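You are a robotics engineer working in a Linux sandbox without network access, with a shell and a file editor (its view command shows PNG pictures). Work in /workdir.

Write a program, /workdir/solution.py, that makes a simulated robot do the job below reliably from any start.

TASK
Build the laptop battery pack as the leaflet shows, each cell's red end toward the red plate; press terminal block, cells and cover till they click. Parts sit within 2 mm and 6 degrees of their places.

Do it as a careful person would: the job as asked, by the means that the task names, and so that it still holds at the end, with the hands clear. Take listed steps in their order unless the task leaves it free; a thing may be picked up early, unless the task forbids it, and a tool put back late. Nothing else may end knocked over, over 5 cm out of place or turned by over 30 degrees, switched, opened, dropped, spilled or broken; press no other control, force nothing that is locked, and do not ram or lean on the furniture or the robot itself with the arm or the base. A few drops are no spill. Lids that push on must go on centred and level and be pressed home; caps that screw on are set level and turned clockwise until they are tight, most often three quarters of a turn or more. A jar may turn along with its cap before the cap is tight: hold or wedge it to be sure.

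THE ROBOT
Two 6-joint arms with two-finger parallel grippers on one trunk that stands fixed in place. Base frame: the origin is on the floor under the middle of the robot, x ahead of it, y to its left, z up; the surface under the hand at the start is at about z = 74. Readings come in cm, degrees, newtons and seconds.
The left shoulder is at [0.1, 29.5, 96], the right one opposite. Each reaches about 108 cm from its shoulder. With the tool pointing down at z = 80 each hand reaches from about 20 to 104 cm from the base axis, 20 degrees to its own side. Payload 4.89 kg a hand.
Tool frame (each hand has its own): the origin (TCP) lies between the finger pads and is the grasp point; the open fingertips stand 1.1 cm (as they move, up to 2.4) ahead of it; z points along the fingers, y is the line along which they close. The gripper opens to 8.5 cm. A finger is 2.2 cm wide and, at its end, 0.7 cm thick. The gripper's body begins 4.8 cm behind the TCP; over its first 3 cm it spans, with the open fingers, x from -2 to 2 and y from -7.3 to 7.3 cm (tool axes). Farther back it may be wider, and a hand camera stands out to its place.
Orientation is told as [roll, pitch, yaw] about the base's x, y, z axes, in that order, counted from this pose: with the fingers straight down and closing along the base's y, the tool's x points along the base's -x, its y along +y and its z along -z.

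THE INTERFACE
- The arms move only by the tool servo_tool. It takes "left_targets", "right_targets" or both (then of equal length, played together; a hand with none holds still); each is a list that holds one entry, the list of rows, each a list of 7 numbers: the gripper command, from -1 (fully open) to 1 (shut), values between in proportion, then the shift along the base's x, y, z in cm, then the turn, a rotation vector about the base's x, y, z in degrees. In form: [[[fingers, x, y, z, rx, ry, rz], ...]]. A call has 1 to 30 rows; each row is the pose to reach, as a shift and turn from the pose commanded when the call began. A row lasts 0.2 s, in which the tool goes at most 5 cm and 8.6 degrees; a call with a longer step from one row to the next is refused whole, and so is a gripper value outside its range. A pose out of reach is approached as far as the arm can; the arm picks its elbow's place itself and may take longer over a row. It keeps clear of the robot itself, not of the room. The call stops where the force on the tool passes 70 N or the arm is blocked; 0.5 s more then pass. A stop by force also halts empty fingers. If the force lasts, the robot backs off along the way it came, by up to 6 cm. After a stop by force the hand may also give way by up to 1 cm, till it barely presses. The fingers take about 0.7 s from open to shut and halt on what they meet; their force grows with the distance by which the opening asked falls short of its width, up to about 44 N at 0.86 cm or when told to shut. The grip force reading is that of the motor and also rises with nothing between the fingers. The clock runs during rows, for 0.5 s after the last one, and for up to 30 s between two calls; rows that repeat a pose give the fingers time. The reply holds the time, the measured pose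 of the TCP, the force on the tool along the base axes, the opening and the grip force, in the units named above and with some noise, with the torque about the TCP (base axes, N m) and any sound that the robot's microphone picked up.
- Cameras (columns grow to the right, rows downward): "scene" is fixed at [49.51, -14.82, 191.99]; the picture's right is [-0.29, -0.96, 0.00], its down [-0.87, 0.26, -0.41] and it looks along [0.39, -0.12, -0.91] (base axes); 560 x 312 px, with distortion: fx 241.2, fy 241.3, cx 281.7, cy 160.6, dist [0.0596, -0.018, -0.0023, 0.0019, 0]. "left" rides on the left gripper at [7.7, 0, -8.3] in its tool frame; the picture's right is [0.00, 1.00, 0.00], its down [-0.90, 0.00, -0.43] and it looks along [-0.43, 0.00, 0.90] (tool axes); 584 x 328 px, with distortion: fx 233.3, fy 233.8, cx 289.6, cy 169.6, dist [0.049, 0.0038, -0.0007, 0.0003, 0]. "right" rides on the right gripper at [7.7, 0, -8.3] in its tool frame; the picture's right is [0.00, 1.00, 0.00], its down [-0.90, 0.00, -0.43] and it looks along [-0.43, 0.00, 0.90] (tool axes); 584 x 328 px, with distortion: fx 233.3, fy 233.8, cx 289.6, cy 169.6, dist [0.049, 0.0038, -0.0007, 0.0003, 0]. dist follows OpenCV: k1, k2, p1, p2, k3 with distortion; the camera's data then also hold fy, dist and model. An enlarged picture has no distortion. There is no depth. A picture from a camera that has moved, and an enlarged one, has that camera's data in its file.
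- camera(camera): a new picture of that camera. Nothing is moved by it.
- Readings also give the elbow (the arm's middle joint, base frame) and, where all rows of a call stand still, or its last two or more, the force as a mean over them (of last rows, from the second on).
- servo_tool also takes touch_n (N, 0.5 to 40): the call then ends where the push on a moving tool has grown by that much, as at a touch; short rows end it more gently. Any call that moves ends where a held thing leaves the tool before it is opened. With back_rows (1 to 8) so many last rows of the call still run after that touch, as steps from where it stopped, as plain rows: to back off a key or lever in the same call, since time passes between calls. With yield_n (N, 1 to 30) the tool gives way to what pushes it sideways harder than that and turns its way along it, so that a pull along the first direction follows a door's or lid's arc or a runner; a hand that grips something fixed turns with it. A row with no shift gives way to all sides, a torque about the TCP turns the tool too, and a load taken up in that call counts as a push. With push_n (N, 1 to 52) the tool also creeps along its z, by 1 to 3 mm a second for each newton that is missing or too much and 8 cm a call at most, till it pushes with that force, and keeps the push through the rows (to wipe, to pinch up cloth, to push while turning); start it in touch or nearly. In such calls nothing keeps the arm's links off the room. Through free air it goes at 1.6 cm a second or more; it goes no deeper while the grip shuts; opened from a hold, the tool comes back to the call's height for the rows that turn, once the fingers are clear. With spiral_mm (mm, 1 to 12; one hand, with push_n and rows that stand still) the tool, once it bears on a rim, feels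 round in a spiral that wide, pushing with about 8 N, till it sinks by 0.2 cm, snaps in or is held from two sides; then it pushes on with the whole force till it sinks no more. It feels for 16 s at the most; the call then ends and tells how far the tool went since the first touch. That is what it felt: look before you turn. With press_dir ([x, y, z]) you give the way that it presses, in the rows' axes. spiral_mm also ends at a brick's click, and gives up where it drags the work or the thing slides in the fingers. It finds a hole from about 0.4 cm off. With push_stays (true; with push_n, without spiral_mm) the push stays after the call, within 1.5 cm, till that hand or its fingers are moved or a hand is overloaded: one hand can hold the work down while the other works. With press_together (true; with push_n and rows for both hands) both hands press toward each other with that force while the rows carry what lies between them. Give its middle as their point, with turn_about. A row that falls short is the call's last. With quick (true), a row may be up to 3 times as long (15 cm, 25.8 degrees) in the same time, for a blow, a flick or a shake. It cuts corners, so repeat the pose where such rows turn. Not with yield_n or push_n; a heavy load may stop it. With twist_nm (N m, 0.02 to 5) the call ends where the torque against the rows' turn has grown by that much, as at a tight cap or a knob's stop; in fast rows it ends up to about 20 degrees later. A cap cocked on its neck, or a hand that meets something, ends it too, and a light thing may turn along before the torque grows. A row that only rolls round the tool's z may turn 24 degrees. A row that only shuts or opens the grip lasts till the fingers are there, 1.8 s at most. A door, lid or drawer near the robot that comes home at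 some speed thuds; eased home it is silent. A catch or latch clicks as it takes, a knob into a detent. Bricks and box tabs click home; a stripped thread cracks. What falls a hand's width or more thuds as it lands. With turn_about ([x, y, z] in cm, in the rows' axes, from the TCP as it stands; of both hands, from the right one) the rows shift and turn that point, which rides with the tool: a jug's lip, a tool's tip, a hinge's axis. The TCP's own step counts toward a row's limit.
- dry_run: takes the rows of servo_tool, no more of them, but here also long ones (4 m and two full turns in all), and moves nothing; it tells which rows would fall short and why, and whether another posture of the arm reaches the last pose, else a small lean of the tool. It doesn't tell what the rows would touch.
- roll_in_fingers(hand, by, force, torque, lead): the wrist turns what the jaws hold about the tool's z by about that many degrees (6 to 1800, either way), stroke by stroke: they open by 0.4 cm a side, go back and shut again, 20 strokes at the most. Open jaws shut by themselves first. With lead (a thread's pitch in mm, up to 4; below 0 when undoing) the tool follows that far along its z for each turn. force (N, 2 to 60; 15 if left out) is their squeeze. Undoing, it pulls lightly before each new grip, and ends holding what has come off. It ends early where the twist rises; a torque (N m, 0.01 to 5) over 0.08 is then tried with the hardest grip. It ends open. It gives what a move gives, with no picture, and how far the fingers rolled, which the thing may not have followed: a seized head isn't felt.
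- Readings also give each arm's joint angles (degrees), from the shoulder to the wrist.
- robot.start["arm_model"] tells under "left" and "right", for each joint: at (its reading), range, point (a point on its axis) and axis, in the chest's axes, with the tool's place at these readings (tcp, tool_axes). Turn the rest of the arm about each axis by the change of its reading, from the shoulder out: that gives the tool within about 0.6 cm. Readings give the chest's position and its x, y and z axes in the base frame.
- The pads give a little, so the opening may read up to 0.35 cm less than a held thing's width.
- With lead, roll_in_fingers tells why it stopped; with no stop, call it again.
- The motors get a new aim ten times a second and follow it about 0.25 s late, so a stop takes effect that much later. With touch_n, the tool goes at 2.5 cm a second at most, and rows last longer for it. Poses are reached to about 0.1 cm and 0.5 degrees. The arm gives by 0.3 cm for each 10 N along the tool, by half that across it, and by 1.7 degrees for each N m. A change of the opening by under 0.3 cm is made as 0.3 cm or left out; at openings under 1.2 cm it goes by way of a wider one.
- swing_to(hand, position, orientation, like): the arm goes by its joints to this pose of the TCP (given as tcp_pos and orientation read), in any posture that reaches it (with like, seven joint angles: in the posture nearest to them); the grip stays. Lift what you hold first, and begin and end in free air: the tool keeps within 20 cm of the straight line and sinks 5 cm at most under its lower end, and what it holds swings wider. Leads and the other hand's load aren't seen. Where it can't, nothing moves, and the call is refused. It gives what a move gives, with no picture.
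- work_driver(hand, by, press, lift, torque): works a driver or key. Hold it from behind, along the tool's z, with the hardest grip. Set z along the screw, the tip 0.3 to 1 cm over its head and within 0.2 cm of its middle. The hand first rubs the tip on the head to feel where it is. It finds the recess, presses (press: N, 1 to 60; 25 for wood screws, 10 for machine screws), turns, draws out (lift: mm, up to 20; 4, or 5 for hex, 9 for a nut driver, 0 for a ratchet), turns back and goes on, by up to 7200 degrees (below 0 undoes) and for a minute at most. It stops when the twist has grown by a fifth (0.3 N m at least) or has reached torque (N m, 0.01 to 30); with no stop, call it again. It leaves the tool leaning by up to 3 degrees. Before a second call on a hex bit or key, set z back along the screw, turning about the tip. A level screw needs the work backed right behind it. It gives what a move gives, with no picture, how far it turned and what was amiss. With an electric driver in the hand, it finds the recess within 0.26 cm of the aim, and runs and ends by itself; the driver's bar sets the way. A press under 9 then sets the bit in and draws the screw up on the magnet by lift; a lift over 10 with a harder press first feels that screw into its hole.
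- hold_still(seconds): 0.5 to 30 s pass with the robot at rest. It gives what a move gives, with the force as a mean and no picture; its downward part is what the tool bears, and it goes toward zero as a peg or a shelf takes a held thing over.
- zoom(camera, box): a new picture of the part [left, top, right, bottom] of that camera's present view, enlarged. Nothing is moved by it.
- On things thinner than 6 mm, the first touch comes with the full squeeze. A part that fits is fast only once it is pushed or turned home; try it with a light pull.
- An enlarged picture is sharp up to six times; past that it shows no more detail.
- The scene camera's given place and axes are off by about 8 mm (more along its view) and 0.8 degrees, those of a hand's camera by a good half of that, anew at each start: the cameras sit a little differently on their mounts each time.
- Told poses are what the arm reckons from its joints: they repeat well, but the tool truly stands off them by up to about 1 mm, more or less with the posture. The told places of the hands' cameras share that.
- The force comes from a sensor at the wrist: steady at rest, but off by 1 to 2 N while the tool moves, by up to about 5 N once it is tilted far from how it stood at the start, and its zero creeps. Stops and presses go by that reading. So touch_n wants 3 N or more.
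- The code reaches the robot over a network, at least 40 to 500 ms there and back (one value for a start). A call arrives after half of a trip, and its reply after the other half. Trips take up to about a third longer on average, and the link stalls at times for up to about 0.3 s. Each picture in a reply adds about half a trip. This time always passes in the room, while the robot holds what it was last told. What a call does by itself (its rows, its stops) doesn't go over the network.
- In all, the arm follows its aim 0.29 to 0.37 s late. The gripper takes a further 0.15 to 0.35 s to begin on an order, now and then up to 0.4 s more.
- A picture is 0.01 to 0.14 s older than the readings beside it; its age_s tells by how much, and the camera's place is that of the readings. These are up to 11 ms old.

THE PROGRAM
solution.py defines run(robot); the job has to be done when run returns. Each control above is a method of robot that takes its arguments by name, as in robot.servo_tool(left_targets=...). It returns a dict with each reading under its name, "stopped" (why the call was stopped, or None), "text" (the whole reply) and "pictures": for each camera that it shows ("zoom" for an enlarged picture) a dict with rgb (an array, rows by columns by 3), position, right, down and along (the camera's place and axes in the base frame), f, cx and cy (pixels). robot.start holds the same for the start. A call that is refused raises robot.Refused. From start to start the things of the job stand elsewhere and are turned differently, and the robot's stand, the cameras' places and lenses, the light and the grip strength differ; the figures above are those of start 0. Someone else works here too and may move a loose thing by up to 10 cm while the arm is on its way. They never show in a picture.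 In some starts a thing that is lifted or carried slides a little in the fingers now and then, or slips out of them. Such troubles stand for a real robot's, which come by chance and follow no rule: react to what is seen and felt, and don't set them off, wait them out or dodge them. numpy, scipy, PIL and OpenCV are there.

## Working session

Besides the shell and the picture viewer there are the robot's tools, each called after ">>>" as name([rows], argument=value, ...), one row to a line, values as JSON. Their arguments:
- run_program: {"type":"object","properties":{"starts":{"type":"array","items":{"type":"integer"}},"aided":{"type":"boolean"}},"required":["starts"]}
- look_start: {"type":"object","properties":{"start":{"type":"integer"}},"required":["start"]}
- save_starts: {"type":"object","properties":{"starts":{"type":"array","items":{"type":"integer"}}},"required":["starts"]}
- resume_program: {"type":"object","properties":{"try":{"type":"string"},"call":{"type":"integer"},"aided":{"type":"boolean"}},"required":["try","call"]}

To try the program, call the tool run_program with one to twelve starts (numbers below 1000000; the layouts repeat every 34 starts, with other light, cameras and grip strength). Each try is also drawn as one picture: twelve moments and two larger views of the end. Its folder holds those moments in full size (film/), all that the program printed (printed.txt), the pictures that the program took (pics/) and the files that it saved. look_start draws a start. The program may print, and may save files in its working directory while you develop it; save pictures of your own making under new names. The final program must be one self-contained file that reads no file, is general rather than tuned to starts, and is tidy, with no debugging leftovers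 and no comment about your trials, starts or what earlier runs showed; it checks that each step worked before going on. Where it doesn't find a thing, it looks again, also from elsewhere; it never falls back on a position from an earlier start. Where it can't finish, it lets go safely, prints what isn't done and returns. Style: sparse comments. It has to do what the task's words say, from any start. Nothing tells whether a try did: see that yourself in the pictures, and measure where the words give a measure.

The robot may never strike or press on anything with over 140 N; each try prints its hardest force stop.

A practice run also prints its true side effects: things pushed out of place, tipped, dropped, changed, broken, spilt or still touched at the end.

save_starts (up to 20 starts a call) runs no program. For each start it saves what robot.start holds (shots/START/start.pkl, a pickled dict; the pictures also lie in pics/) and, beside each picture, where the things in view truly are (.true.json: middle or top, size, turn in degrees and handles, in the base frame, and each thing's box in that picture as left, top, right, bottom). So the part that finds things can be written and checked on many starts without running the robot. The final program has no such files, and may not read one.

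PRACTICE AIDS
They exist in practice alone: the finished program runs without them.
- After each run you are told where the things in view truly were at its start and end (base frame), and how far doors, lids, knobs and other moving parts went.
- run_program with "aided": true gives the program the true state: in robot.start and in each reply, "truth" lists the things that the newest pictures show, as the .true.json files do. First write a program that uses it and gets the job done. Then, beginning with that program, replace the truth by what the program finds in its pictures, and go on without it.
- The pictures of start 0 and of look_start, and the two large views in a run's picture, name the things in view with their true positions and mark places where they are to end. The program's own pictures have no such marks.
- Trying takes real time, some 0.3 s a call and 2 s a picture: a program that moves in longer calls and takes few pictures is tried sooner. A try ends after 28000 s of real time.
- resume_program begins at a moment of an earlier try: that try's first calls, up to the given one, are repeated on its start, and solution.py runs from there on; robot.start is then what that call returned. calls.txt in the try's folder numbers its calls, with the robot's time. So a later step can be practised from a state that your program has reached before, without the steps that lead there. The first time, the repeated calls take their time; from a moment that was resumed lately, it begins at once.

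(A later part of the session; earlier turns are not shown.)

View /tmp/m.png

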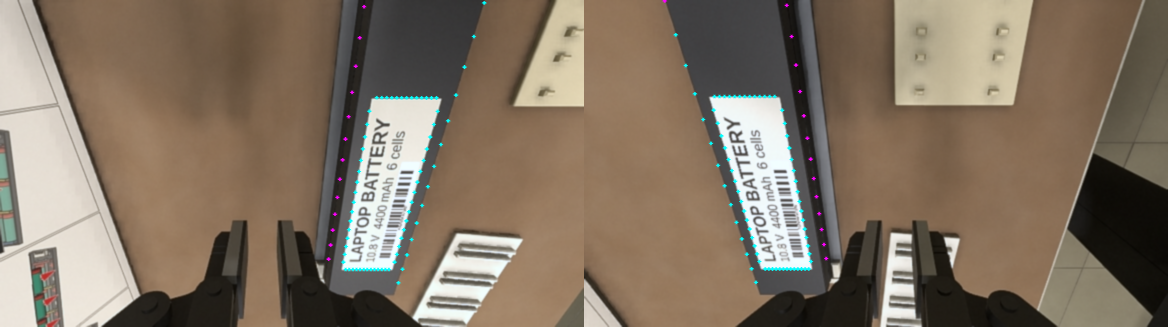

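```bash
cd /workdir; wc -l dev/*.py; cat dev/p1_core.py
```

```text
    32 dev/ba0.py
    38 dev/ba1.py
    41 dev/base.py
    17 dev/col.py
    81 dev/dbg.py
    83 dev/exp1.py
    39 dev/exp2.py
    41 dev/exp3.py
    29 dev/lib.py
    16 dev/o2.py
    38 dev/ortho.py
   480 dev/p1_core.py
   447 dev/p1_old.py
   313 dev/p2_old.py
   324 dev/p2_see.py
   277 dev/p2_see.v1.py
   435 dev/p3_old.py
   611 dev/p3_work.py
    13 dev/show.py
    13 dev/t_cal.py
    19 dev/t_cal2.py
     9 dev/t_hand.py
    23 dev/t_plan.py
    10 dev/t_rec.py
    20 dev/t_spot.py
    19 dev/t_x.py
    18 dev/x_drop.py
    30 dev/x_probe.py
    30 dev/x_rand.py
    22 dev/x_slide.py
  3568 total
"""Builds the laptop battery pack with the right arm and its camera. Units: cm, degrees, N."""
from copy import copy
from itertools import product

import cv2
import numpy as np
from scipy.optimize import least_squares
from scipy.spatial.transform import Rotation

BENCH_Z = 74.0
UP = np.array([0.0, 0.0, 1.0])

# Shell frame: on its floor, x toward the terminals, y toward the board's channel.
FLOOR = 0.63
PLATE_PITCH = 7.0
ROW_Y = 1.075
CHANNEL_Y = 2.65
RIB_TOP = 0.8
SHELL_MIDDLE = (1.0, 0.475)
MARKS = [(kind, bay * PLATE_PITCH + dx, row * ROW_Y)
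         for bay in (-1, 0, 1) for kind, dx in (("-", -1.917), ("+", 1.807)) for row in (-1, 1)]


class Failed(Exception):
    """A step that could not be finished."""


class Dropped(Exception):
    """The held part has left the fingers."""


def wrap(angle):
    return (angle + 180.0) % 360.0 - 180.0


def unit(v):
    return v / np.maximum(np.linalg.norm(v, axis=-1, keepdims=True), 1e-9)


def turned(rotation_vector):
    return Rotation.from_rotvec(rotation_vector, degrees=True).as_matrix()


def swing(a, b):
    """The shortest turn, as a rotation vector, from one direction to another."""
    normal = np.cross(a, b)
    return unit(normal) * np.degrees(np.arctan2(np.linalg.norm(normal), np.dot(a, b)))


class Pose:
    def __init__(self, p, R):
        self.p, self.R = np.array(p, float), np.array(R, float)

    def __matmul__(self, other):
        if isinstance(other, Pose):
            return Pose(self.p + self.R @ other.p, self.R @ other.R)
        return np.asarray(other, float) @ self.R.T + self.p

    def inv(self):
        return Pose(-self.R.T @ self.p, self.R.T)

    def nudged(self, d):
        """Shifted and turned along its own axes."""
        return self @ Pose(d[:3], turned(d[3:6]))

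    def raised(self, dz):
        return Pose(self.p + [0, 0, dz], self.R)

    def levelled(self):
        return at(*self.p, self.yaw)

    def turn_to(self, other):
        return Rotation.from_matrix(other.R @ self.R.T).as_rotvec(degrees=True)

    def near(self, other, distance, angle):
        return np.linalg.norm(other.p - self.p) < distance and np.linalg.norm(self.turn_to(other)) < angle

    @property
    def tilt(self):
        return float(np.linalg.norm(swing(UP, self.R[:, 2])))

    @property
    def yaw(self):
        return float(np.degrees(np.arctan2(self.R[1, 0], self.R[0, 0])))


def at(x=0.0, y=0.0, z=0.0, yaw=0.0, pitch=0.0, roll=0.0):
    return Pose((x, y, z), Rotation.from_euler("xyz", (roll, pitch, yaw), degrees=True).as_matrix())


def told_camera(picture):
    return Pose(picture["position"], np.array([picture[k] for k in ("right", "down", "along")]).T)


class View:
    """An enlarged (undistorted) picture with the pose of its camera."""

    def __init__(self, picture, correction, cast, grip, opening, shell=None):
        self.rgb = cv2.GaussianBlur(np.float32(picture["rgb"] / cast), (0, 0), 0.7)
        self.f, self.centre = picture["f"], np.array([picture["cx"], picture["cy"]])
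        self.told = told_camera(picture)
        self.camera = self.told @ correction
        self.grip, self.shell = grip, shell
        self.clear = self.past_fingers(opening)

    def past_fingers(self, opening):
        """1 where the hand's own fingers hide nothing."""
        clear = np.ones(self.rgb.shape[:2], np.float32)
        for low, high in finger_boxes(opening, 0.05):
            box = (low + high) / 2 + corners(1, 1, -1, 1) * (high - low) / 2
            for side in (-1, 1):
                uv = np.clip(self.project(self.grip @ (box * (1, side, 1))), -2e4, 2e4)
                cv2.fillConvexPoly(clear, cv2.convexHull(np.round(uv).astype(np.int32)), 0)
        return clear

    def sunk(self, points):
        """Which of these points are hidden down in the board's channel."""
        if self.shell is None:
            return np.zeros(len(points), bool)
        return (np.abs(self.shell.inv() @ points - (0, CHANNEL_Y, 0)) < (6.0, 0.4, RIB_TOP)).all(1)

    def unmasked(self):
        view = copy(self)
        view.clear = np.ones_like(self.clear)
        return view

    def project(self, points):
        q = self.camera.inv() @ points
        return q[..., :2] / np.maximum(q[..., 2:], 0.1) * self.f + self.centre

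    def sample(self, uv):
        """Colours at these pixels, and whether they are in plain view."""
        u, v = np.asarray(uv, np.float32).transpose(2, 0, 1)
        return (cv2.remap(self.rgb, u, v, cv2.INTER_LINEAR, borderMode=cv2.BORDER_REPLICATE),
                cv2.remap(self.clear, u, v, cv2.INTER_LINEAR, borderValue=0) > 0.99)

    def rays(self, uv):
        return np.concatenate([(uv - self.centre) / self.f, np.ones_like(uv[..., :1])], -1) @ self.camera.R.T

    def flat(self, frame, half_x, half_y, scale):
        """The frame's xy plane seen square on (columns along x, rows along y) and where it is in view."""
        return self.sample(self.project(frame @ plane_grid(half_x, half_y, scale)))


def plane_grid(half_x, half_y, scale):
    nx, ny = int(round(half_x * scale)), int(round(half_y * scale))
    x, y = np.meshgrid(np.arange(-nx, nx + 1) / scale, np.arange(-ny, ny + 1) / scale)
    return np.dstack([x, y, np.zeros_like(x)])


def tip_depth(opening):
    """How far the fingertips stand below the TCP."""
    return float(np.interp(opening, [0, 1.25, 2.1, 3.0, 4.2, 5.4, 6.4, 7.5, 8.5],
                           [2.39, 2.41, 2.38, 2.34, 2.19, 2.0, 1.79, 1.47, 1.07]))


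def finger_boxes(opening, margin=0.0):
    """Pad, back and knuckle of the finger on the grip frame's +y side, as lowest and highest corners."""
    y, z = opening / 2, -tip_depth(opening)
    boxes = (((-1.1, y, z), (1.1, y + 0.65, z + 3.8)),
             ((-1.1, y + 0.6, z + 0.62), (1.1, y + 1.28, z + 3.8)),
             ((-1.8, y, z + 3.7), (1.8, y + 1.4, z + 5.0)),
             ((-1.0, y + 1.2, z + 3.8), (1.0, y + 3.2, z + 5.2)),
             ((-1.8, min(y, 1.5), z + 5.0), (1.8, max(y + 3.5, 6.0), 7.0)))
    return [(np.subtract(low, margin), np.add(high, margin)) for low, high in boxes]


class Hand:
    """One arm. Its grip frame sits at the TCP: x away from the camera, y across the jaws, z up the tool."""

    def __init__(self, robot, side):
        self.robot, self.side, self.reply = robot, side, robot.start
        model = robot.start["arm_model"][side]
        point, axis = np.array(model["point"]), np.array(model["axis"])
        self.shoulder = point[0] + robot.start["chest position"]
        self.arm_length = np.linalg.norm(point[3] - point[0]) + np.linalg.norm(point[4] - point[3])
        self.wrist_offset = (point[5] - point[4]) @ axis[1]
        self.wrist_length = abs((point[6] - point[5]) @ axis[5])
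        self.tool_length = abs((model["tcp"] - point[5]) @ axis[6])
        self.lens = robot.start["pictures"][side]
        self.mount = self.pose.inv() @ told_camera(self.lens)
        self.correction, self.cast = at(), np.ones(3)
        self.aim = self.numbers(self.pose)
        self.fingers, self.empty_below, self.clicks = -1.0, None, 0

    def read(self, name):
        return np.array(self.reply[f"{self.side}_{name}"], float)

    @property
    def pose(self):
        return at(*self.read("tcp_pos"), *self.read("orientation")[::-1])

    @property
    def commanded(self):
        return self.posed(self.aim)

    @property
    def opening(self):
        return float(self.read("width"))

    @property
    def holding(self):
        return self.empty_below is not None

    def wrist(self, pose):
        """From the shoulder: the wrist's middle and the forearm's end. Also the way that the wrist's link points."""
        middle = pose @ (0, 0, self.tool_length) - self.shoulder
        first = np.arctan2(middle[1], middle[0]) - np.arcsin(np.clip(self.wrist_offset / np.hypot(*middle[:2]), -1, 1))
        lateral = np.array([-np.sin(first), np.cos(first), 0])
        link = unit(np.cross(lateral, pose.R[:, 2]))
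        return middle, middle - self.wrist_offset * lateral - self.wrist_length * link, link

    def posture(self, pose):
        """The reach that the arm has to spare in this pose, and the angle of its last joint."""
        _, end, link = self.wrist(pose)
        x, _, up = pose.R.T
        return self.arm_length - np.linalg.norm(end), np.degrees(np.arctan2(x @ np.cross(up, link), x @ link))

    def limbs(self, pose):
        """Points along the wrist and the forearm."""
        middle, end, _ = self.wrist(pose)
        elbow = (end + UP * np.sqrt(max(self.arm_length ** 2 - end @ end, 0))) / 2
        return self.shoulder + np.array([middle] + [end + k * (elbow - end) for k in (0, 0.25, 0.5, 0.75)])

    def reaches(self, pose, margin=0.7):
        spare, last = self.posture(pose)
        return spare > margin and abs(last) < 168

    def within_reach(self, pose):
        """The pose, drawn in and turned back as far as the arm needs."""
        while self.posture(pose)[0] < 1.0:
            pose = Pose(pose.p + 0.5 * unit((self.shoulder - pose.p) * (1, 1, 0)), pose.R)
        last = self.posture(pose)[1]
        return pose @ at(yaw=np.clip(last, -167, 167) - last)

    def numbers(self, pose):
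        """Place, tilt and spin, the spin counted so that the last joint stays between its stops."""
        tilt = swing(UP, pose.R[:, 2])
        spin, last = Pose(pose.p, turned(-tilt) @ pose.R).yaw, self.posture(pose)[1]
        return np.r_[pose.p, tilt[:2], last + wrap(spin - last)]

    @staticmethod
    def posed(numbers):
        return Pose(numbers[:3], turned([*numbers[3:5], 0]) @ at(yaw=numbers[5]).R)

    def follow_reading(self):
        self.aim = self.numbers(self.pose)

    def note(self, reply):
        self.reply = {**self.reply, **reply}
        self.clicks += sum(line.startswith("heard") and ("snap" in line or "click" in line)
                           for line in reply["text"].split("\n"))

    def play(self, aims, **options):
        start = self.commanded
        rows = [[float(v) for v in (self.fingers, *(a[:3] - start.p), *start.turn_to(self.posed(a)))] for a in aims]
        self.note(self.robot.servo_tool(**{f"{self.side}_targets": [rows]}, **options))
        stopped = self.reply["stopped"]
        self.aim = aims[-1]
        if stopped or "push_n" in options or not self.pose.near(self.commanded, 0.6, 2.0):
            self.follow_reading()
        if self.holding and ("left the tool" in (stopped or "") or self.opening < self.empty_below):
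            self.empty_below = None
            raise Dropped
        return stopped

    def move(self, *poses, step=4.0, **options):
        """Straight lines through the poses; returns why it stopped early, if it did."""
        aims, last = [], self.aim
        for pose in poses:
            goal = self.numbers(pose)
            d = goal - last
            n = int(np.ceil(max(np.linalg.norm(d[:3]) / step, (np.linalg.norm(d[3:5]) + abs(d[5])) / 8.0) - 0.01))
            aims += [last + d * k / n for k in range(1, n + 1)]
            last = goal
        aims.append(last)
        while aims:
            n = 1
            while n < min(30, len(aims)) and np.abs(aims[n][3:] - self.aim[3:]).sum() < 160:
                n += 1
            stopped = self.play(aims[:n], **options)
            if stopped:
                return stopped
            aims = aims[n:]
        return None

    def touch(self, pose, force=4.0, step=0.25):
        return self.move(pose, step=step, touch_n=force)

    def press(self, force):
        self.play([self.aim] * 7, push_n=force)

    def load_at(self, pose):
        """Goes to a pose close by and gives the upward force on the tool there."""
        self.play([self.numbers(pose)] * 3)
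        return self.read("wrist_force")[2]

    def aim_fingers(self, opening):
        """The opening that the fingers take with the next move."""
        self.fingers, self.empty_below = float(np.clip(1 - 2 * opening / 8.5, -1, 1)), None

    def set_opening(self, opening):
        self.aim_fingers(opening)
        self.play([self.aim] * 3)

    def grasp(self, width, down_to=0.0):
        """Shuts the fingers; whether they hold something of this width."""
        self.set_opening(down_to)
        if (width + down_to) / 2 < self.opening < width + 0.4:
            self.empty_below = (width + down_to) / 2
        return self.holding

    def camera_at(self, grip):
        return grip @ self.mount @ self.correction

    def facing(self, point, yaw, pitch, distance):
        """The grip pose from which the camera looks straight at the point."""
        grip = at(yaw=yaw, pitch=pitch)
        return self.within_reach(Pose(point - self.camera_at(grip) @ (0, 0, distance), grip.R))

    def zoom(self, box, shell=None):
        box = [float(v) for v in box]
        self.note(self.robot.zoom(camera=self.side, box=box))
        return View(self.reply["pictures"]["zoom"], self.correction, self.cast, self.pose, self.opening, shell)

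    def look(self, points, shell=None):
        """A picture enlarged on these points."""
        q = self.camera_at(self.pose).inv() @ np.asarray(points, float)
        xy = q[:, :2] / np.maximum(q[:, 2:], 1.0)
        bend = self.lens.get("dist", [0.0])[0]
        uv = xy * (1 + bend * (xy ** 2).sum(1, keepdims=True)) * self.lens["f"] + [self.lens["cx"], self.lens["cy"]]
        size = np.array(self.lens["rgb"].shape[1::-1], float)
        low, high = np.clip(uv.min(0) - 8, 0, size), np.clip(uv.max(0) + 8, 0, size)
        half = size / 2 * np.clip(((high - low) / size).max(), 1 / 6, 1)
        middle = np.clip((low + high) / 2, half, size - half)
        return self.zoom([*(middle - half), *(middle + half)], shell)


def corners(half_x, half_y, *heights):
    return np.array([(sx * half_x, sy * half_y, z) for sx in (-1, 1) for sy in (-1, 1) for z in heights or (0,)])


# ---------------------------------------------------------------- finding the shell

def paint(half_x, half_y, scale, boxes, yaw=0.0):
    """A soft-edged picture of rectangles (x, y, half x, half y, value), turned by yaw."""
    q = at(yaw=-yaw) @ plane_grid(half_x, half_y, scale)
    picture = np.zeros(q.shape[:2], np.float32)
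    for x, y, hx, hy, value in boxes:
        cover = (np.clip((hx - np.abs(q[..., 0] - x)) * scale + 0.5, 0, 1)
                 * np.clip((hy - np.abs(q[..., 1] - y)) * scale + 0.5, 0, 1))
        picture += (cover * (value - picture)).astype(np.float32)
    return picture


def mark_boxes(kind, x=0.0, y=0.0):
    return [(x, y, 0.62, 0.125, 1), (x, y, 0.125, 0.62, 1)] if kind == "+" else [(x, y, 0.485, 0.125, 1)]


def mark_channel(rgb, kind):
    return np.ascontiguousarray(rgb[..., 0] - rgb[..., 1] if kind == "+" else rgb[..., 2])


def peak(score, scale):
    """The best value of a match and its offset from the middle, finer than a pixel."""
    row, column = np.unravel_index(np.argmax(score), score.shape)
    offset = []
    for line, i in ((score[row], column), (score[:, column], row)):
        fine = 0.0
        if 0 < i < len(line) - 1:
            fine = 0.5 * (line[i - 1] - line[i + 1]) / min(line[i - 1] - 2 * line[i] + line[i + 1], -1e-9)
        offset.append((i + fine - (len(line) - 1) / 2) / scale)
    return float(score[row, column]), offset


def match_shell(view, frame, reach, yaws, scale):
    """Slides the pattern of plus and minus marks over the frame's plane."""
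    best = (-1.0, frame)
    patterns = {kind: cv2.GaussianBlur(paint(10.0, 2.0, scale, [
        b for k, x, y in MARKS if k == kind for b in mark_boxes(k, x, y)]), (0, 0), 1.0) for kind in "+-"}
    for yaw in yaws:
        plane = frame @ at(yaw=yaw)
        rgb, seen = view.flat(plane, 10.0 + reach, 2.0 + reach, scale)
        rgb[~seen] = np.median(rgb[seen], axis=0) if seen.any() else 0
        score = sum(np.nan_to_num(cv2.matchTemplate(mark_channel(rgb, kind), patterns[kind], cv2.TM_CCOEFF_NORMED))
                    for kind in "+-") / 2
        value, offset = peak(score, scale)
        if value > best[0]:
            best = (value, plane @ at(*offset))
    return best


def read_marks(view, shell):
    """Pairs of (mark in the shell's frame, ray from the camera) for the marks in plain view."""
    found = []
    for kind, x, y in MARKS:
        half_y = 0.66 if kind == "+" else 0.3
        rgb, seen = view.flat(shell @ at(x, y), 1.0, half_y + 0.2, 40)
        pattern = cv2.GaussianBlur(paint(0.8, half_y, 40, mark_boxes(kind)), (0, 0), 1.5)
        value, offset = peak(cv2.matchTemplate(mark_channel(rgb, kind), pattern, cv2.TM_CCOEFF_NORMED), 40)
        if seen.all() and value > 0.88 and max(np.abs(offset)) < 0.19:
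            ray = view.camera.inv() @ (shell @ (x + offset[0], y + offset[1], 0))
            found.append((np.array([x, y, 0.0]), ray[:2] / ray[2]))
    return found


def adjust(sightings, shell, floor_z=None):
    """The camera's true seat on its mount and the shell's pose, from marks seen in several poses."""
    def misses(x):
        correction, frame = at().nudged(x[:6]), shell @ at(*x[6:])
        out = [x[:6] * 0.01, [0.0 if floor_z is None else 5 * (frame.p[2] - floor_z)]]
        for told, marks in sightings:
            q = (told @ correction).inv() @ (frame @ np.array([m[0] for m in marks]))
            out.append((q[:, :2] - np.array([m[1] for m in marks]) * q[:, 2:]).ravel())
        return np.concatenate(out)

    fit = least_squares(misses, np.zeros(10), loss="soft_l1", f_scale=0.02)
    return at().nudged(fit.x[:6]), shell @ at(*fit.x[6:]), float(np.std(fit.fun[7:]))


def match_near(view, shell):
    """The marks' best match near this pose, at any height, since the camera's own is in doubt."""
    return max((match_shell(view, shell.raised(dz), 3.0, np.arange(-3, 3.1, 1.0), 8) for dz in np.arange(-2.1, 2.2, 0.3)),
               key=lambda match: match[0])


def sight_marks(views, shell):
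    """Corrects the views' cameras by the marks; gives the sightings and their scatter."""
    planes = [match_near(view, shell)[1] for view in views]
    for _ in range(2):
        sightings = [(view.told, read_marks(view, plane)) for view, plane in zip(views, planes)]
        sightings = [(told, marks) for told, marks in sightings if len(marks) >= 4]
        if len(sightings) < 5:
            return sightings, np.inf
        correction, found, scatter = adjust(sightings, shell)
        planes = [found] * len(views)
        for view in views:
            view.camera = view.told @ correction
    return sightings, scatter


def find_shell(hand):
    """Yields rough poses of the shell, each from another outlook."""
    for x, y in ((54, -30), (62, -20), (44, -30), (58, -45), (54, -5), (50, -20)):
        hand.move(at(x, y, 114))
        view = hand.zoom([90, 10, 494, 237])
        value, shell = match_shell(view, at(x + 14, y, BENCH_Z + FLOOR), 32, np.arange(-180, 180, 3.0), 4)
        if value > 0.4 and match_near(hand.look(shell @ corners(13, 4)), shell)[0] > 0.6:
            yield shell


def calibrate(hand):
    """Finds the shell's pose, and with it the camera's seat and colour cast."""
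    for shell in find_shell(hand):
        across = min((wrap(shell.yaw + turn) for turn in (-90, 90)), key=abs)
        views = []
        for x, turn, pitch, distance in ((0, 90, 25, 22), (0, 90, 0, 18), (-8, 0, 0, 16), (0, 0, 0, 17), (8, 0, 0, 16),
                                         (0, -90, 0, 18), (0, -90, 25, 22), (0, 0, -20, 24)):
            if not hand.move(hand.facing(shell @ (x, 0, 0), across + turn, pitch, distance)):
                views.append(hand.look(shell @ (corners(10.5, 2.5) if turn == 0 else corners(7, 2.5))))
        sightings, scatter = sight_marks(views, shell)
        if scatter < 0.05:
            break
    else:
        raise Failed("the shell was not found")
    hand.correction, shell, _ = adjust(sightings, shell)
    floor = shell @ np.array([[(x, y, 0) for x in (-7, 0, 7)] for y in (-ROW_Y, ROW_Y)])
    greys = np.concatenate([rgb[seen] for rgb, seen in (view.sample(view.project(floor)) for view in views)])
    hand.cast = np.median(greys / greys[:, 1:2], axis=0) / (1.01, 1.0, 1.02)
    rib = at(*shell.p[:2], shell.p[2] + RIB_TOP + tip_depth(0), across)
    hand.set_opening(0)
    hand.move(rib.raised(4.0), rib.raised(1.0))
    touched = hand.touch(rib.raised(-0.9), 3.0, 0.2)
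    if touched:
        hand.press(4.0)
    floor_z = shell.p[2] + hand.pose.p[2] - rib.p[2]
    hand.move(rib.raised(5))
    if touched and abs(floor_z - shell.p[2]) < 0.4:
        hand.correction, shell, _ = adjust(sightings, shell, floor_z)
    return shell
```

```bash
cd /workdir; cat dev/p2_see.py
```

```text
# ---------------------------------------------------------------- seeing the parts

CELL_RADIUS, CELL_BAND = 0.91, 2.22
LABEL = [(-9.5, -2.0), (3.5, -2.0), (3.5, 2.0), (-9.5, 2.0)]
ARROW = [(9.0, -1.0), (11.4, 0.0), (9.0, 1.0)]


class Part:
    """A part's own frame: at its middle, x along it (toward a cell's red end, the cover's arrow), z up."""

    def __init__(self, name, paint, size):
        self.name, self.paint, self.half = name, paint, np.array(size) / 2

    def box(self, margin=0.0):
        x, y, z = self.half + margin
        return corners(x, y, -z, z)


RED, BLUE, LINK = (Part(name, paint, (4.18, 0.34, 1.7)) for name, paint in (
    ("plus plate", "red"), ("minus plate", "blue"), ("link plate", "yellow")))
BOARD = Part("protection board", "green", (11.0, 0.18, 1.7))
BLOCK = Part("terminal block", "pale", (2.6, 1.3, 1.5))
CELL = Part("cell", "teal", (6.5, 2 * CELL_RADIUS, 2 * CELL_RADIUS))
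COVER = Part("cover", "dark", (24.8, 5.6, 1.2))


def ramp(value, zero, one):
    return np.clip((value - zero) / (one - zero), 0, 1)


def likeness(rgb, paint):
    """0 to 1: how well the colours go with a paint, whatever the shade."""
    r, g, b = np.moveaxis(rgb + 6, -1, 0)
    cool, warm = (g - r) / (g + r), (g - b) / (g + b)
    if paint == "red":
        return ramp(cool, -0.19, -0.32)
    if paint == "yellow":
        return ramp(warm + 0.8 * cool, 0.125, 0.23) * ramp(cool, 0.03, -0.01) * ramp(cool, -0.25, -0.18)
    if paint == "blue":
        return ramp(warm, -0.07, -0.15) * ramp(b - r, 12, 25)
    if paint == "teal":
        return ramp(cool, 0.03, 0.16) * ramp(warm, -0.08, -0.02)
    if paint == "green":
        return ramp(cool, 0.02, 0.08) * ramp(warm, 0.0, 0.05)
    if paint == "bright":
        return b / 150
    if paint == "pale":
        return 2.5 * np.log(b)
    grey = ramp(np.abs(r - b) / (r + b), 0.19, 0.1) * ramp(np.abs(cool), 0.1, 0.06)
    return grey * ramp(g, *{"white": (90, 200), "dark": (180, 120)}[paint])


def segment(paint, a, b, inner, crease=False):
    """Edge samples: (paint on the inner side, is it a crease, points, tangents, steps toward that side)."""
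    a, b = np.array(a, float), np.array(b, float)
    length = np.linalg.norm(b - a)
    n = int(np.clip(length / 0.4 + 3, 4, 16))
    points = a + (b - a) * np.linspace(0, 1, n + 2)[1:-1, None]
    return paint, crease, points, np.tile(unit(b - a), (n, 1)), np.tile(unit(inner - (a + b) / 2), (n, 1))


def arc(paint, x, radius, first, last, axial, radial):
    angle = np.linspace(first, last, 11)[1:-1]
    out = np.c_[0 * angle, np.cos(angle), np.sin(angle)]
    return paint, False, out * radius + (x, 0, 0), np.cross((1, 0, 0), out), out * radial + (axial, 0, 0)


def polygon(paint, points):
    points = np.array(points, float)
    return [segment(paint, a, b, points.mean(0)) for a, b in zip(points, np.roll(points, -1, 0))]


def box_outline(part, eye, creases=True, bevel=0.03):
    edges = []
    for a in range(3):
        b, c = (a + 1) % 3, (a + 2) % 3
        for sb, sc in ((-1, -1), (-1, 1), (1, -1), (1, 1)):
            sign = np.zeros(3)
            sign[[b, c]] = sb, sc
            facing = int((sign * eye > part.half).sum())
            if facing == 1 or facing == 2 and creases:
                middle, along = sign * (part.half - bevel), np.eye(3)[a]
                out = unit(np.cross(along, eye - middle)) if facing == 1 else unit(sign)
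                out *= np.sign(out @ sign)
                middle = middle + bevel * out
                reach = along * part.half
                edges.append(segment(part.paint, middle - reach, middle + reach, middle - sign, facing == 2))
    return edges


def cell_outline(eye):
    length, radius = CELL.half[0], CELL_RADIUS
    front = np.arctan2(eye[2], eye[1])
    spread = np.arccos(min(radius / np.hypot(*eye[1:]), 1.0))
    edges = [arc("red", CELL_BAND, radius, front - spread, front + spread, 1, 0)]
    for angle in (front - spread, front + spread):
        rim = np.array([0, np.cos(angle), np.sin(angle)]) * radius
        for paint, first, last in (("teal", -length, CELL_BAND - 0.1), ("red", CELL_BAND, length - 0.1)):
            edges.append(segment(paint, rim + (first, 0, 0), rim + (last, 0, 0), ((first + last) / 2, 0, 0)))
    for paint, end, cap in (("teal", -1, 0.7), ("red", 1, 0.755)):
        if end * eye[0] > length:
            edges.append(arc(paint, end * length, cap, front - spread, front + spread, 0, 1))
        else:
            edges.append(arc(paint, end * (length - 0.055), radius - 0.02, front - spread, front + spread, -end, 0))
    return edges


def outline(part, eye):
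    """The edges of a part that show from this point of its own frame."""
    if part is CELL:
        return cell_outline(eye)
    edges = box_outline(part, eye, creases=part is not COVER)
    z = part.half[2]
    if part is COVER and eye[2] > z:
        edges += polygon("white", [(*p, z) for p in LABEL]) + polygon("white", [(*p, z) for p in ARROW])
    return edges


def find_edges(view, part, pose, reach):
    """Searches across each edge of the model. Gives the points in plain view, the normals of the
    planes from the camera through the edges found there, and how much each one counts (0: none found)."""
    edges = outline(part, pose.inv() @ view.camera.p)
    points, tangents, inward = (np.concatenate([e[k] for e in edges]) for k in (2, 3, 4))
    paints, creases = (np.concatenate([[e[k]] * len(e[2]) for e in edges]) for k in (0, 1))
    uv = view.project(pose @ points)
    along = unit(view.project(pose @ (points + 0.01 * tangents)) - uv)
    across = along[:, ::-1] * (1, -1)
    across *= np.where(((view.project(pose @ (points + 0.01 * inward)) - uv) * across).sum(1) > 0, -1, 1)[:, None]
    scale = view.f / np.linalg.norm(pose @ points - view.camera.p, axis=1)
    step = np.maximum(reach * scale / 16, 0.7)[:, None]
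    index = np.arange(-20, 21)
    rgb, seen = view.sample(uv[:, None] + (step * index)[..., None] * across[:, None])
    like = np.zeros(seen.shape)
    for paint in set(paints):
        like[paints == paint] = likeness(rgb[paints == paint], paint)

    def shifted(values, k):
        return values[:, 4 + k:37 + k]

    inner, outer = (sum(shifted(like, side * k) for k in (2, 3, 4)) / 3 for side in (-1, 1))
    slope = np.pad(np.linalg.norm(rgb[:, 2:] - rgb[:, :-2], axis=2), ((0, 0), (1, 1)))
    before, here, after = (shifted(slope, k) for k in (-1, 0, 1))
    fits = np.where(creases[:, None], np.minimum(inner, outer), inner - outer)
    if part is BLOCK:
        fits = np.minimum(np.abs(inner - outer), 1)
    usable = shifted(seen, -3) & shifted(seen, 3) & (here >= before) & (here > after) & (fits > 0.25) & (here > 4)
    offset = step * index[4:-4] / scale[:, None]
    score = usable * fits * np.sqrt(here) * np.exp(-0.8 * (offset / reach) ** 2)
    rows, best = np.arange(len(uv)), score.argmax(1)
    fine = 0.5 * (before - after)[rows, best] / np.minimum((before - 2 * here + after)[rows, best], -1e-6)
    found = uv + step * (best - 16 + np.clip(fine, -1, 1))[:, None] * across
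    normals = unit(np.cross(view.rays(found), view.rays(found + along)))
    counts = (score[rows, best] > 1e-3) * np.where(creases, 0.4, 1.0)
    keep = ((counts > 0) | seen[:, 20] & ~creases) & ~view.sunk(pose @ points)
    return points[keep], normals[keep], counts[keep]


def track(part, pose, views, slack, reaches=(0.5, 0.25, 0.12), axes=None):
    """Fits the part's edges to the views. slack: how far it may be off along and about the axes
    (level ones by default). Gives the pose and the share of its edges that were found there."""
    axes = at(yaw=pose.yaw).R if axes is None else axes
    stiffness = 0.03 / (np.array(slack, float) * np.repeat([1, np.pi / 180], 3))
    start, change, share = pose, np.zeros(6), 0.0
    for reach in reaches:
        found = [(*find_edges(view, part, pose, reach), view.camera.p) for view in views]
        points, normals, counts = (np.concatenate([f[k] for f in found]) for k in range(3))
        eyes = np.concatenate([np.tile(f[3], (len(f[0]), 1)) for f in found])
        if (counts > 0).sum() < 4:
            return pose, 0.0
        for softness in (0.6, 0.4, 0.25, 0.25):
            miss = ((pose @ points - eyes) * normals).sum(1)
            weight = np.sqrt(counts) / (1 + (miss / (softness * reach)) ** 2)
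            rows = np.c_[normals @ axes, np.cross(points @ pose.R.T, normals) @ axes] * weight[:, None]
            firm = stiffness * max(1.0, reach / 0.25)
            change += np.linalg.lstsq(np.r_[rows, np.diag(firm)], -np.r_[miss * weight, firm * change], rcond=None)[0]
            pose = Pose(start.p + axes @ change[:3], turned(np.degrees(axes @ change[3:])) @ start.R)
        miss = ((pose @ points - eyes) * normals).sum(1)
        share = float(((counts > 0) & (np.abs(miss) < max(0.06, 0.3 * reach))).mean())
    return pose, share


def patterns(part):
    """How a part looks from above, as (roll, height of its top, tests).
    A test is a paint, rectangles (x, y, half x, half y) that have it, and such as have not."""
    x = part.half[0]
    if part is CELL:
        around = [(-3.9, 0, 0.4, 0.7), (2.9, 0, 0.4, 0.7), (0, -1.3, 2, 0.1), (0, 1.3, 2, 0.1)]
        return [(0, 1.2, [("teal", [(-0.5, 0, 2.6, 0.7)], around), ("red", [(2.7, 0, 0.35, 0.7)], [(1.4, 0, 0.3, 0.7)])])]
    if part is COVER:
        bare = [(6.2, 0, 2.3, 2.4), (-11, 0, 1.1, 2.4)]
        return [(0, 1.2, [("white", [(-3, 0, 6.3, 1.8), (9.7, 0, 0.6, 0.5)], bare),
                          ("dark", bare, [(0, -3.9, x, 0.4), (0, 3.9, x, 0.4)])])]
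    if part is BLOCK:
        return [(0, 1.4, [("bright", [(side * 0.95, 0, 0.25, 0.5)], [(side * 1.9, 0, 0.2, 0.6)]) for side in (-1, 1)]
                 + [("bright", [(0, side * 0.25, 1.2, 0.3)], [(0, side * 1.3, 1.3, 0.2)]) for side in (-1, 1)])]
    stretches = [(k * x * 0.38, x * 0.17) for k in range(-2, 3)]
    on_edge = [(part.paint, [(at_x, 0, half, 0.15)], [(at_x, side * 1.3, half, 0.9) for side in (-1, 1)])
               for at_x, half in stretches]
    flat = [(part.paint, [(at_x, side * 0.7, half, 0.12)], [(at_x, side * 1.5, half, 0.3)])
            for at_x, half in stretches[::2] for side in (-1, 1)]
    return [(0, 1.5, on_edge), (90, 0.4, flat)]


def mosaic(views, frame, half_x, half_y, scale):
    """The frame's plane, each spot from the camera that looks most squarely on it; its points; which are seen."""
    points = frame @ plane_grid(half_x, half_y, scale)
    picture, nearest = np.zeros(points.shape, np.float32), np.full(points.shape[:2], np.inf)
    for view in views:
        rgb, seen = view.sample(view.project(points))
        distance = np.linalg.norm(points - view.camera.p, axis=2)
        better = seen & (distance < nearest)
        picture[better], nearest[better] = rgb[better], distance[better]
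    seen = nearest < np.inf
    picture[~seen] = np.median(picture[seen], axis=0)
    return picture, points, seen


def spot(part, views, frame, half_x, half_y):
    """Rough poses of such parts over an area of the bench, as (score, pose), the best first."""
    scale, yaw_step = (4, 4) if part is COVER else (7, 4 if part is BOARD else 10)
    size = part.half[0] + 1.3
    best = yaws = rolls = 0.0
    for roll, height, tests in patterns(part):
        rgb, points, _ = mosaic(views, frame.raised(height), half_x, half_y, scale)
        layers = {colour: np.float32(likeness(rgb, colour)) for colour, _, _ in tests}
        for yaw in range(0, 360 if part in (CELL, COVER) else 180, yaw_step):
            score = 1.0
            for colour, *groups in tests:
                has, has_not = (paint(size, size, scale, [(*box, 1) for box in group], yaw) for group in groups)
                kernel = has / has.sum() - has_not / has_not.sum()
                score = score * np.maximum(cv2.filter2D(layers[colour], -1, kernel, borderType=cv2.BORDER_CONSTANT), 0)
            score = score ** (1 / len(tests)) * (1.3 if roll else 1.0)
            yaws, rolls = np.where(score > best, yaw, yaws), np.where(score > best, roll, rolls)
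            best = np.maximum(best, score)
    found = []
    while best.max() > 0.2 and len(found) < 14:
        i = np.unravel_index(best.argmax(), best.shape)
        level = at(*points[i][:2], frame.p[2], frame.yaw + yaws[i])
        pose = level @ at(roll=rolls[i])
        found.append((float(best[i]), pose.raised(frame.p[2] - lowest(part, pose))))
        extent = np.abs(at(roll=rolls[i]).R @ part.half)[:2]
        best[(np.abs(level.inv() @ points)[..., :2] < extent * (1.2, 1) + 0.6).all(2)] = 0
    return found


def upright(part, pose):
    """Of the poses in which the part looks the same, the one whose z is the most nearly up."""
    if part is CELL:
        return at(*pose.p, pose.yaw, -np.degrees(np.arcsin(np.clip(pose.R[2, 0], -1, 1))))
    if part not in (BLOCK, COVER) and pose.R[2, 2] < 0:
        return pose @ at(roll=180)
    return pose


def contacts_agree(views, pose):
    """-1 to 1: whether the block shows its striped contacts where this pose puts them, and only there."""
    x, y, z = BLOCK.half
    along = np.arange(-1.05, 1.05, 0.03)
    strips = [((0, k * y / 2, side * z), (0, 0, side), side > 0 > k) for side in (-1, 1) for k in (-1, 1)]
    strips += [((0, side * y, k * z / 2), (0, side, 0), side < 0 < k) for side in (-1, 1) for k in (-1, 1)]
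    total = 0.0
    for view in views:
        for middle, normal, striped in strips:
            rgb, seen = view.sample(view.project(pose @ (middle + along[None, :, None] * (1, 0, 0))))
            if seen.all() and unit(pose.inv() @ view.camera.p) @ normal > 0.25:
                blue = rgb[0, :, 2] + 6
                ripple = abs((blue - blue.mean()) @ np.exp(2j * np.pi * along / 0.3)) / blue.sum()
                shown = ramp(ripple, 0.03, 0.08)
                total += 2 * shown - 1 if striped else -shown
    return float(np.clip(total / len(views), -1, 1))


def lowest(part, pose):
    """The height of the part's lowest point."""
    if part is CELL:
        return pose.p[2] - CELL_RADIUS - abs(pose.R[2, 0]) * CELL.half[0]
    return (pose @ part.box())[:, 2].min()


def attitudes(part):
    """How a part may lie, as (yaw, pitch, roll, height over the bench): at rest on a face, and propped up."""
    if part is CELL:
        return [(0, 0, 0, 0), (0, 0, 0, 0.5)], list(product((0, 180), (0, -15, 15), (0,), (0.2, 0.8, 1.6, 2.3)))
    if part is COVER:
        return [(0, 0, 0, 0)], [(0, pitch, roll, lift) for pitch, roll in ((0, 0), (0, -15), (0, 15), (-5, 0), (5, 0))
                                for lift in (0.3, 1.3, 2.3)]
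    if part is BLOCK:
        ways = [(yaw, 0, roll) for roll in (0, 90, 180, 270) for yaw in (0, 180)]
        ways += [(yaw, pitch, 0) for pitch in (90, -90) for yaw in (0, 90, 180, 270)]
        return [(*way, 0) for way in ways], [(*way, lift) for way in ways for lift in (0.6, 1.4)]
    slopes = (0, -8, 8) if part is BOARD else (0, -25, 25)
    return ([(0, 0, 0, 0.5), (0, 0, 90, 0), (0, 0, 0, 0)],
            [(0, pitch, roll, lift) for pitch in slopes for roll in (0, 90, 45, -45) for lift in (0, 0.6, 1.4, 2.3)])


def agreement(part, pose, views):
    """The share of the part's edges that the views show in this pose."""
    return track(part, pose, views, (0.03, 0.03, 0.03, 0.5, 0.5, 0.5), (0.12,))[1]


def recognise(part, views, rough, bench_z):
    """The part's pose, however it lies, and how well it agrees with the views."""
    def start_from(yaw, pitch, roll, lift):
        start = at(0, 0, 0, rough.yaw + yaw, pitch, roll)
        z = bench_z + lift - lowest(part, start)
        return Pose(eye + (rough.p - eye) * (z - eye[2]) / (rough.p[2] - eye[2]), start.R)

    def fitted(start, slack, doubt, reaches=(0.9, 0.5, 0.25)):
        pose, share = track(part, start, views, slack, reaches)
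        if share < 0.3:
            return share - 1, pose
        pose, share = track(part, upright(part, pose), views, np.array(slack) / 2, (0.25, 0.12))
        share -= doubt + 0.5 * max(bench_z - 0.15 - lowest(part, pose), 0)
        return share + (0.2 * contacts_agree(views, pose) if part is BLOCK else 0), pose

    eye, (resting, propped) = views[-1].camera.p, attitudes(part)
    fits = [fitted(start_from(*way), (1, 1, 0.05, 0.5, 0.5, 15), 0.0) for way in resting]
    fits.append(fitted(rough, (0.4, 0.4, 0.3, 8, 8, 8), 0.04, (0.4,)))
    if max(fit[0] for fit in fits) < 0.8:
        fits += [fitted(start_from(*way), (1, 1, 0.4, 15, 10, 15), 0.08) for way in propped]
    share, pose = max(fits, key=lambda fit: fit[0])
    return upright(part, pose), share
```

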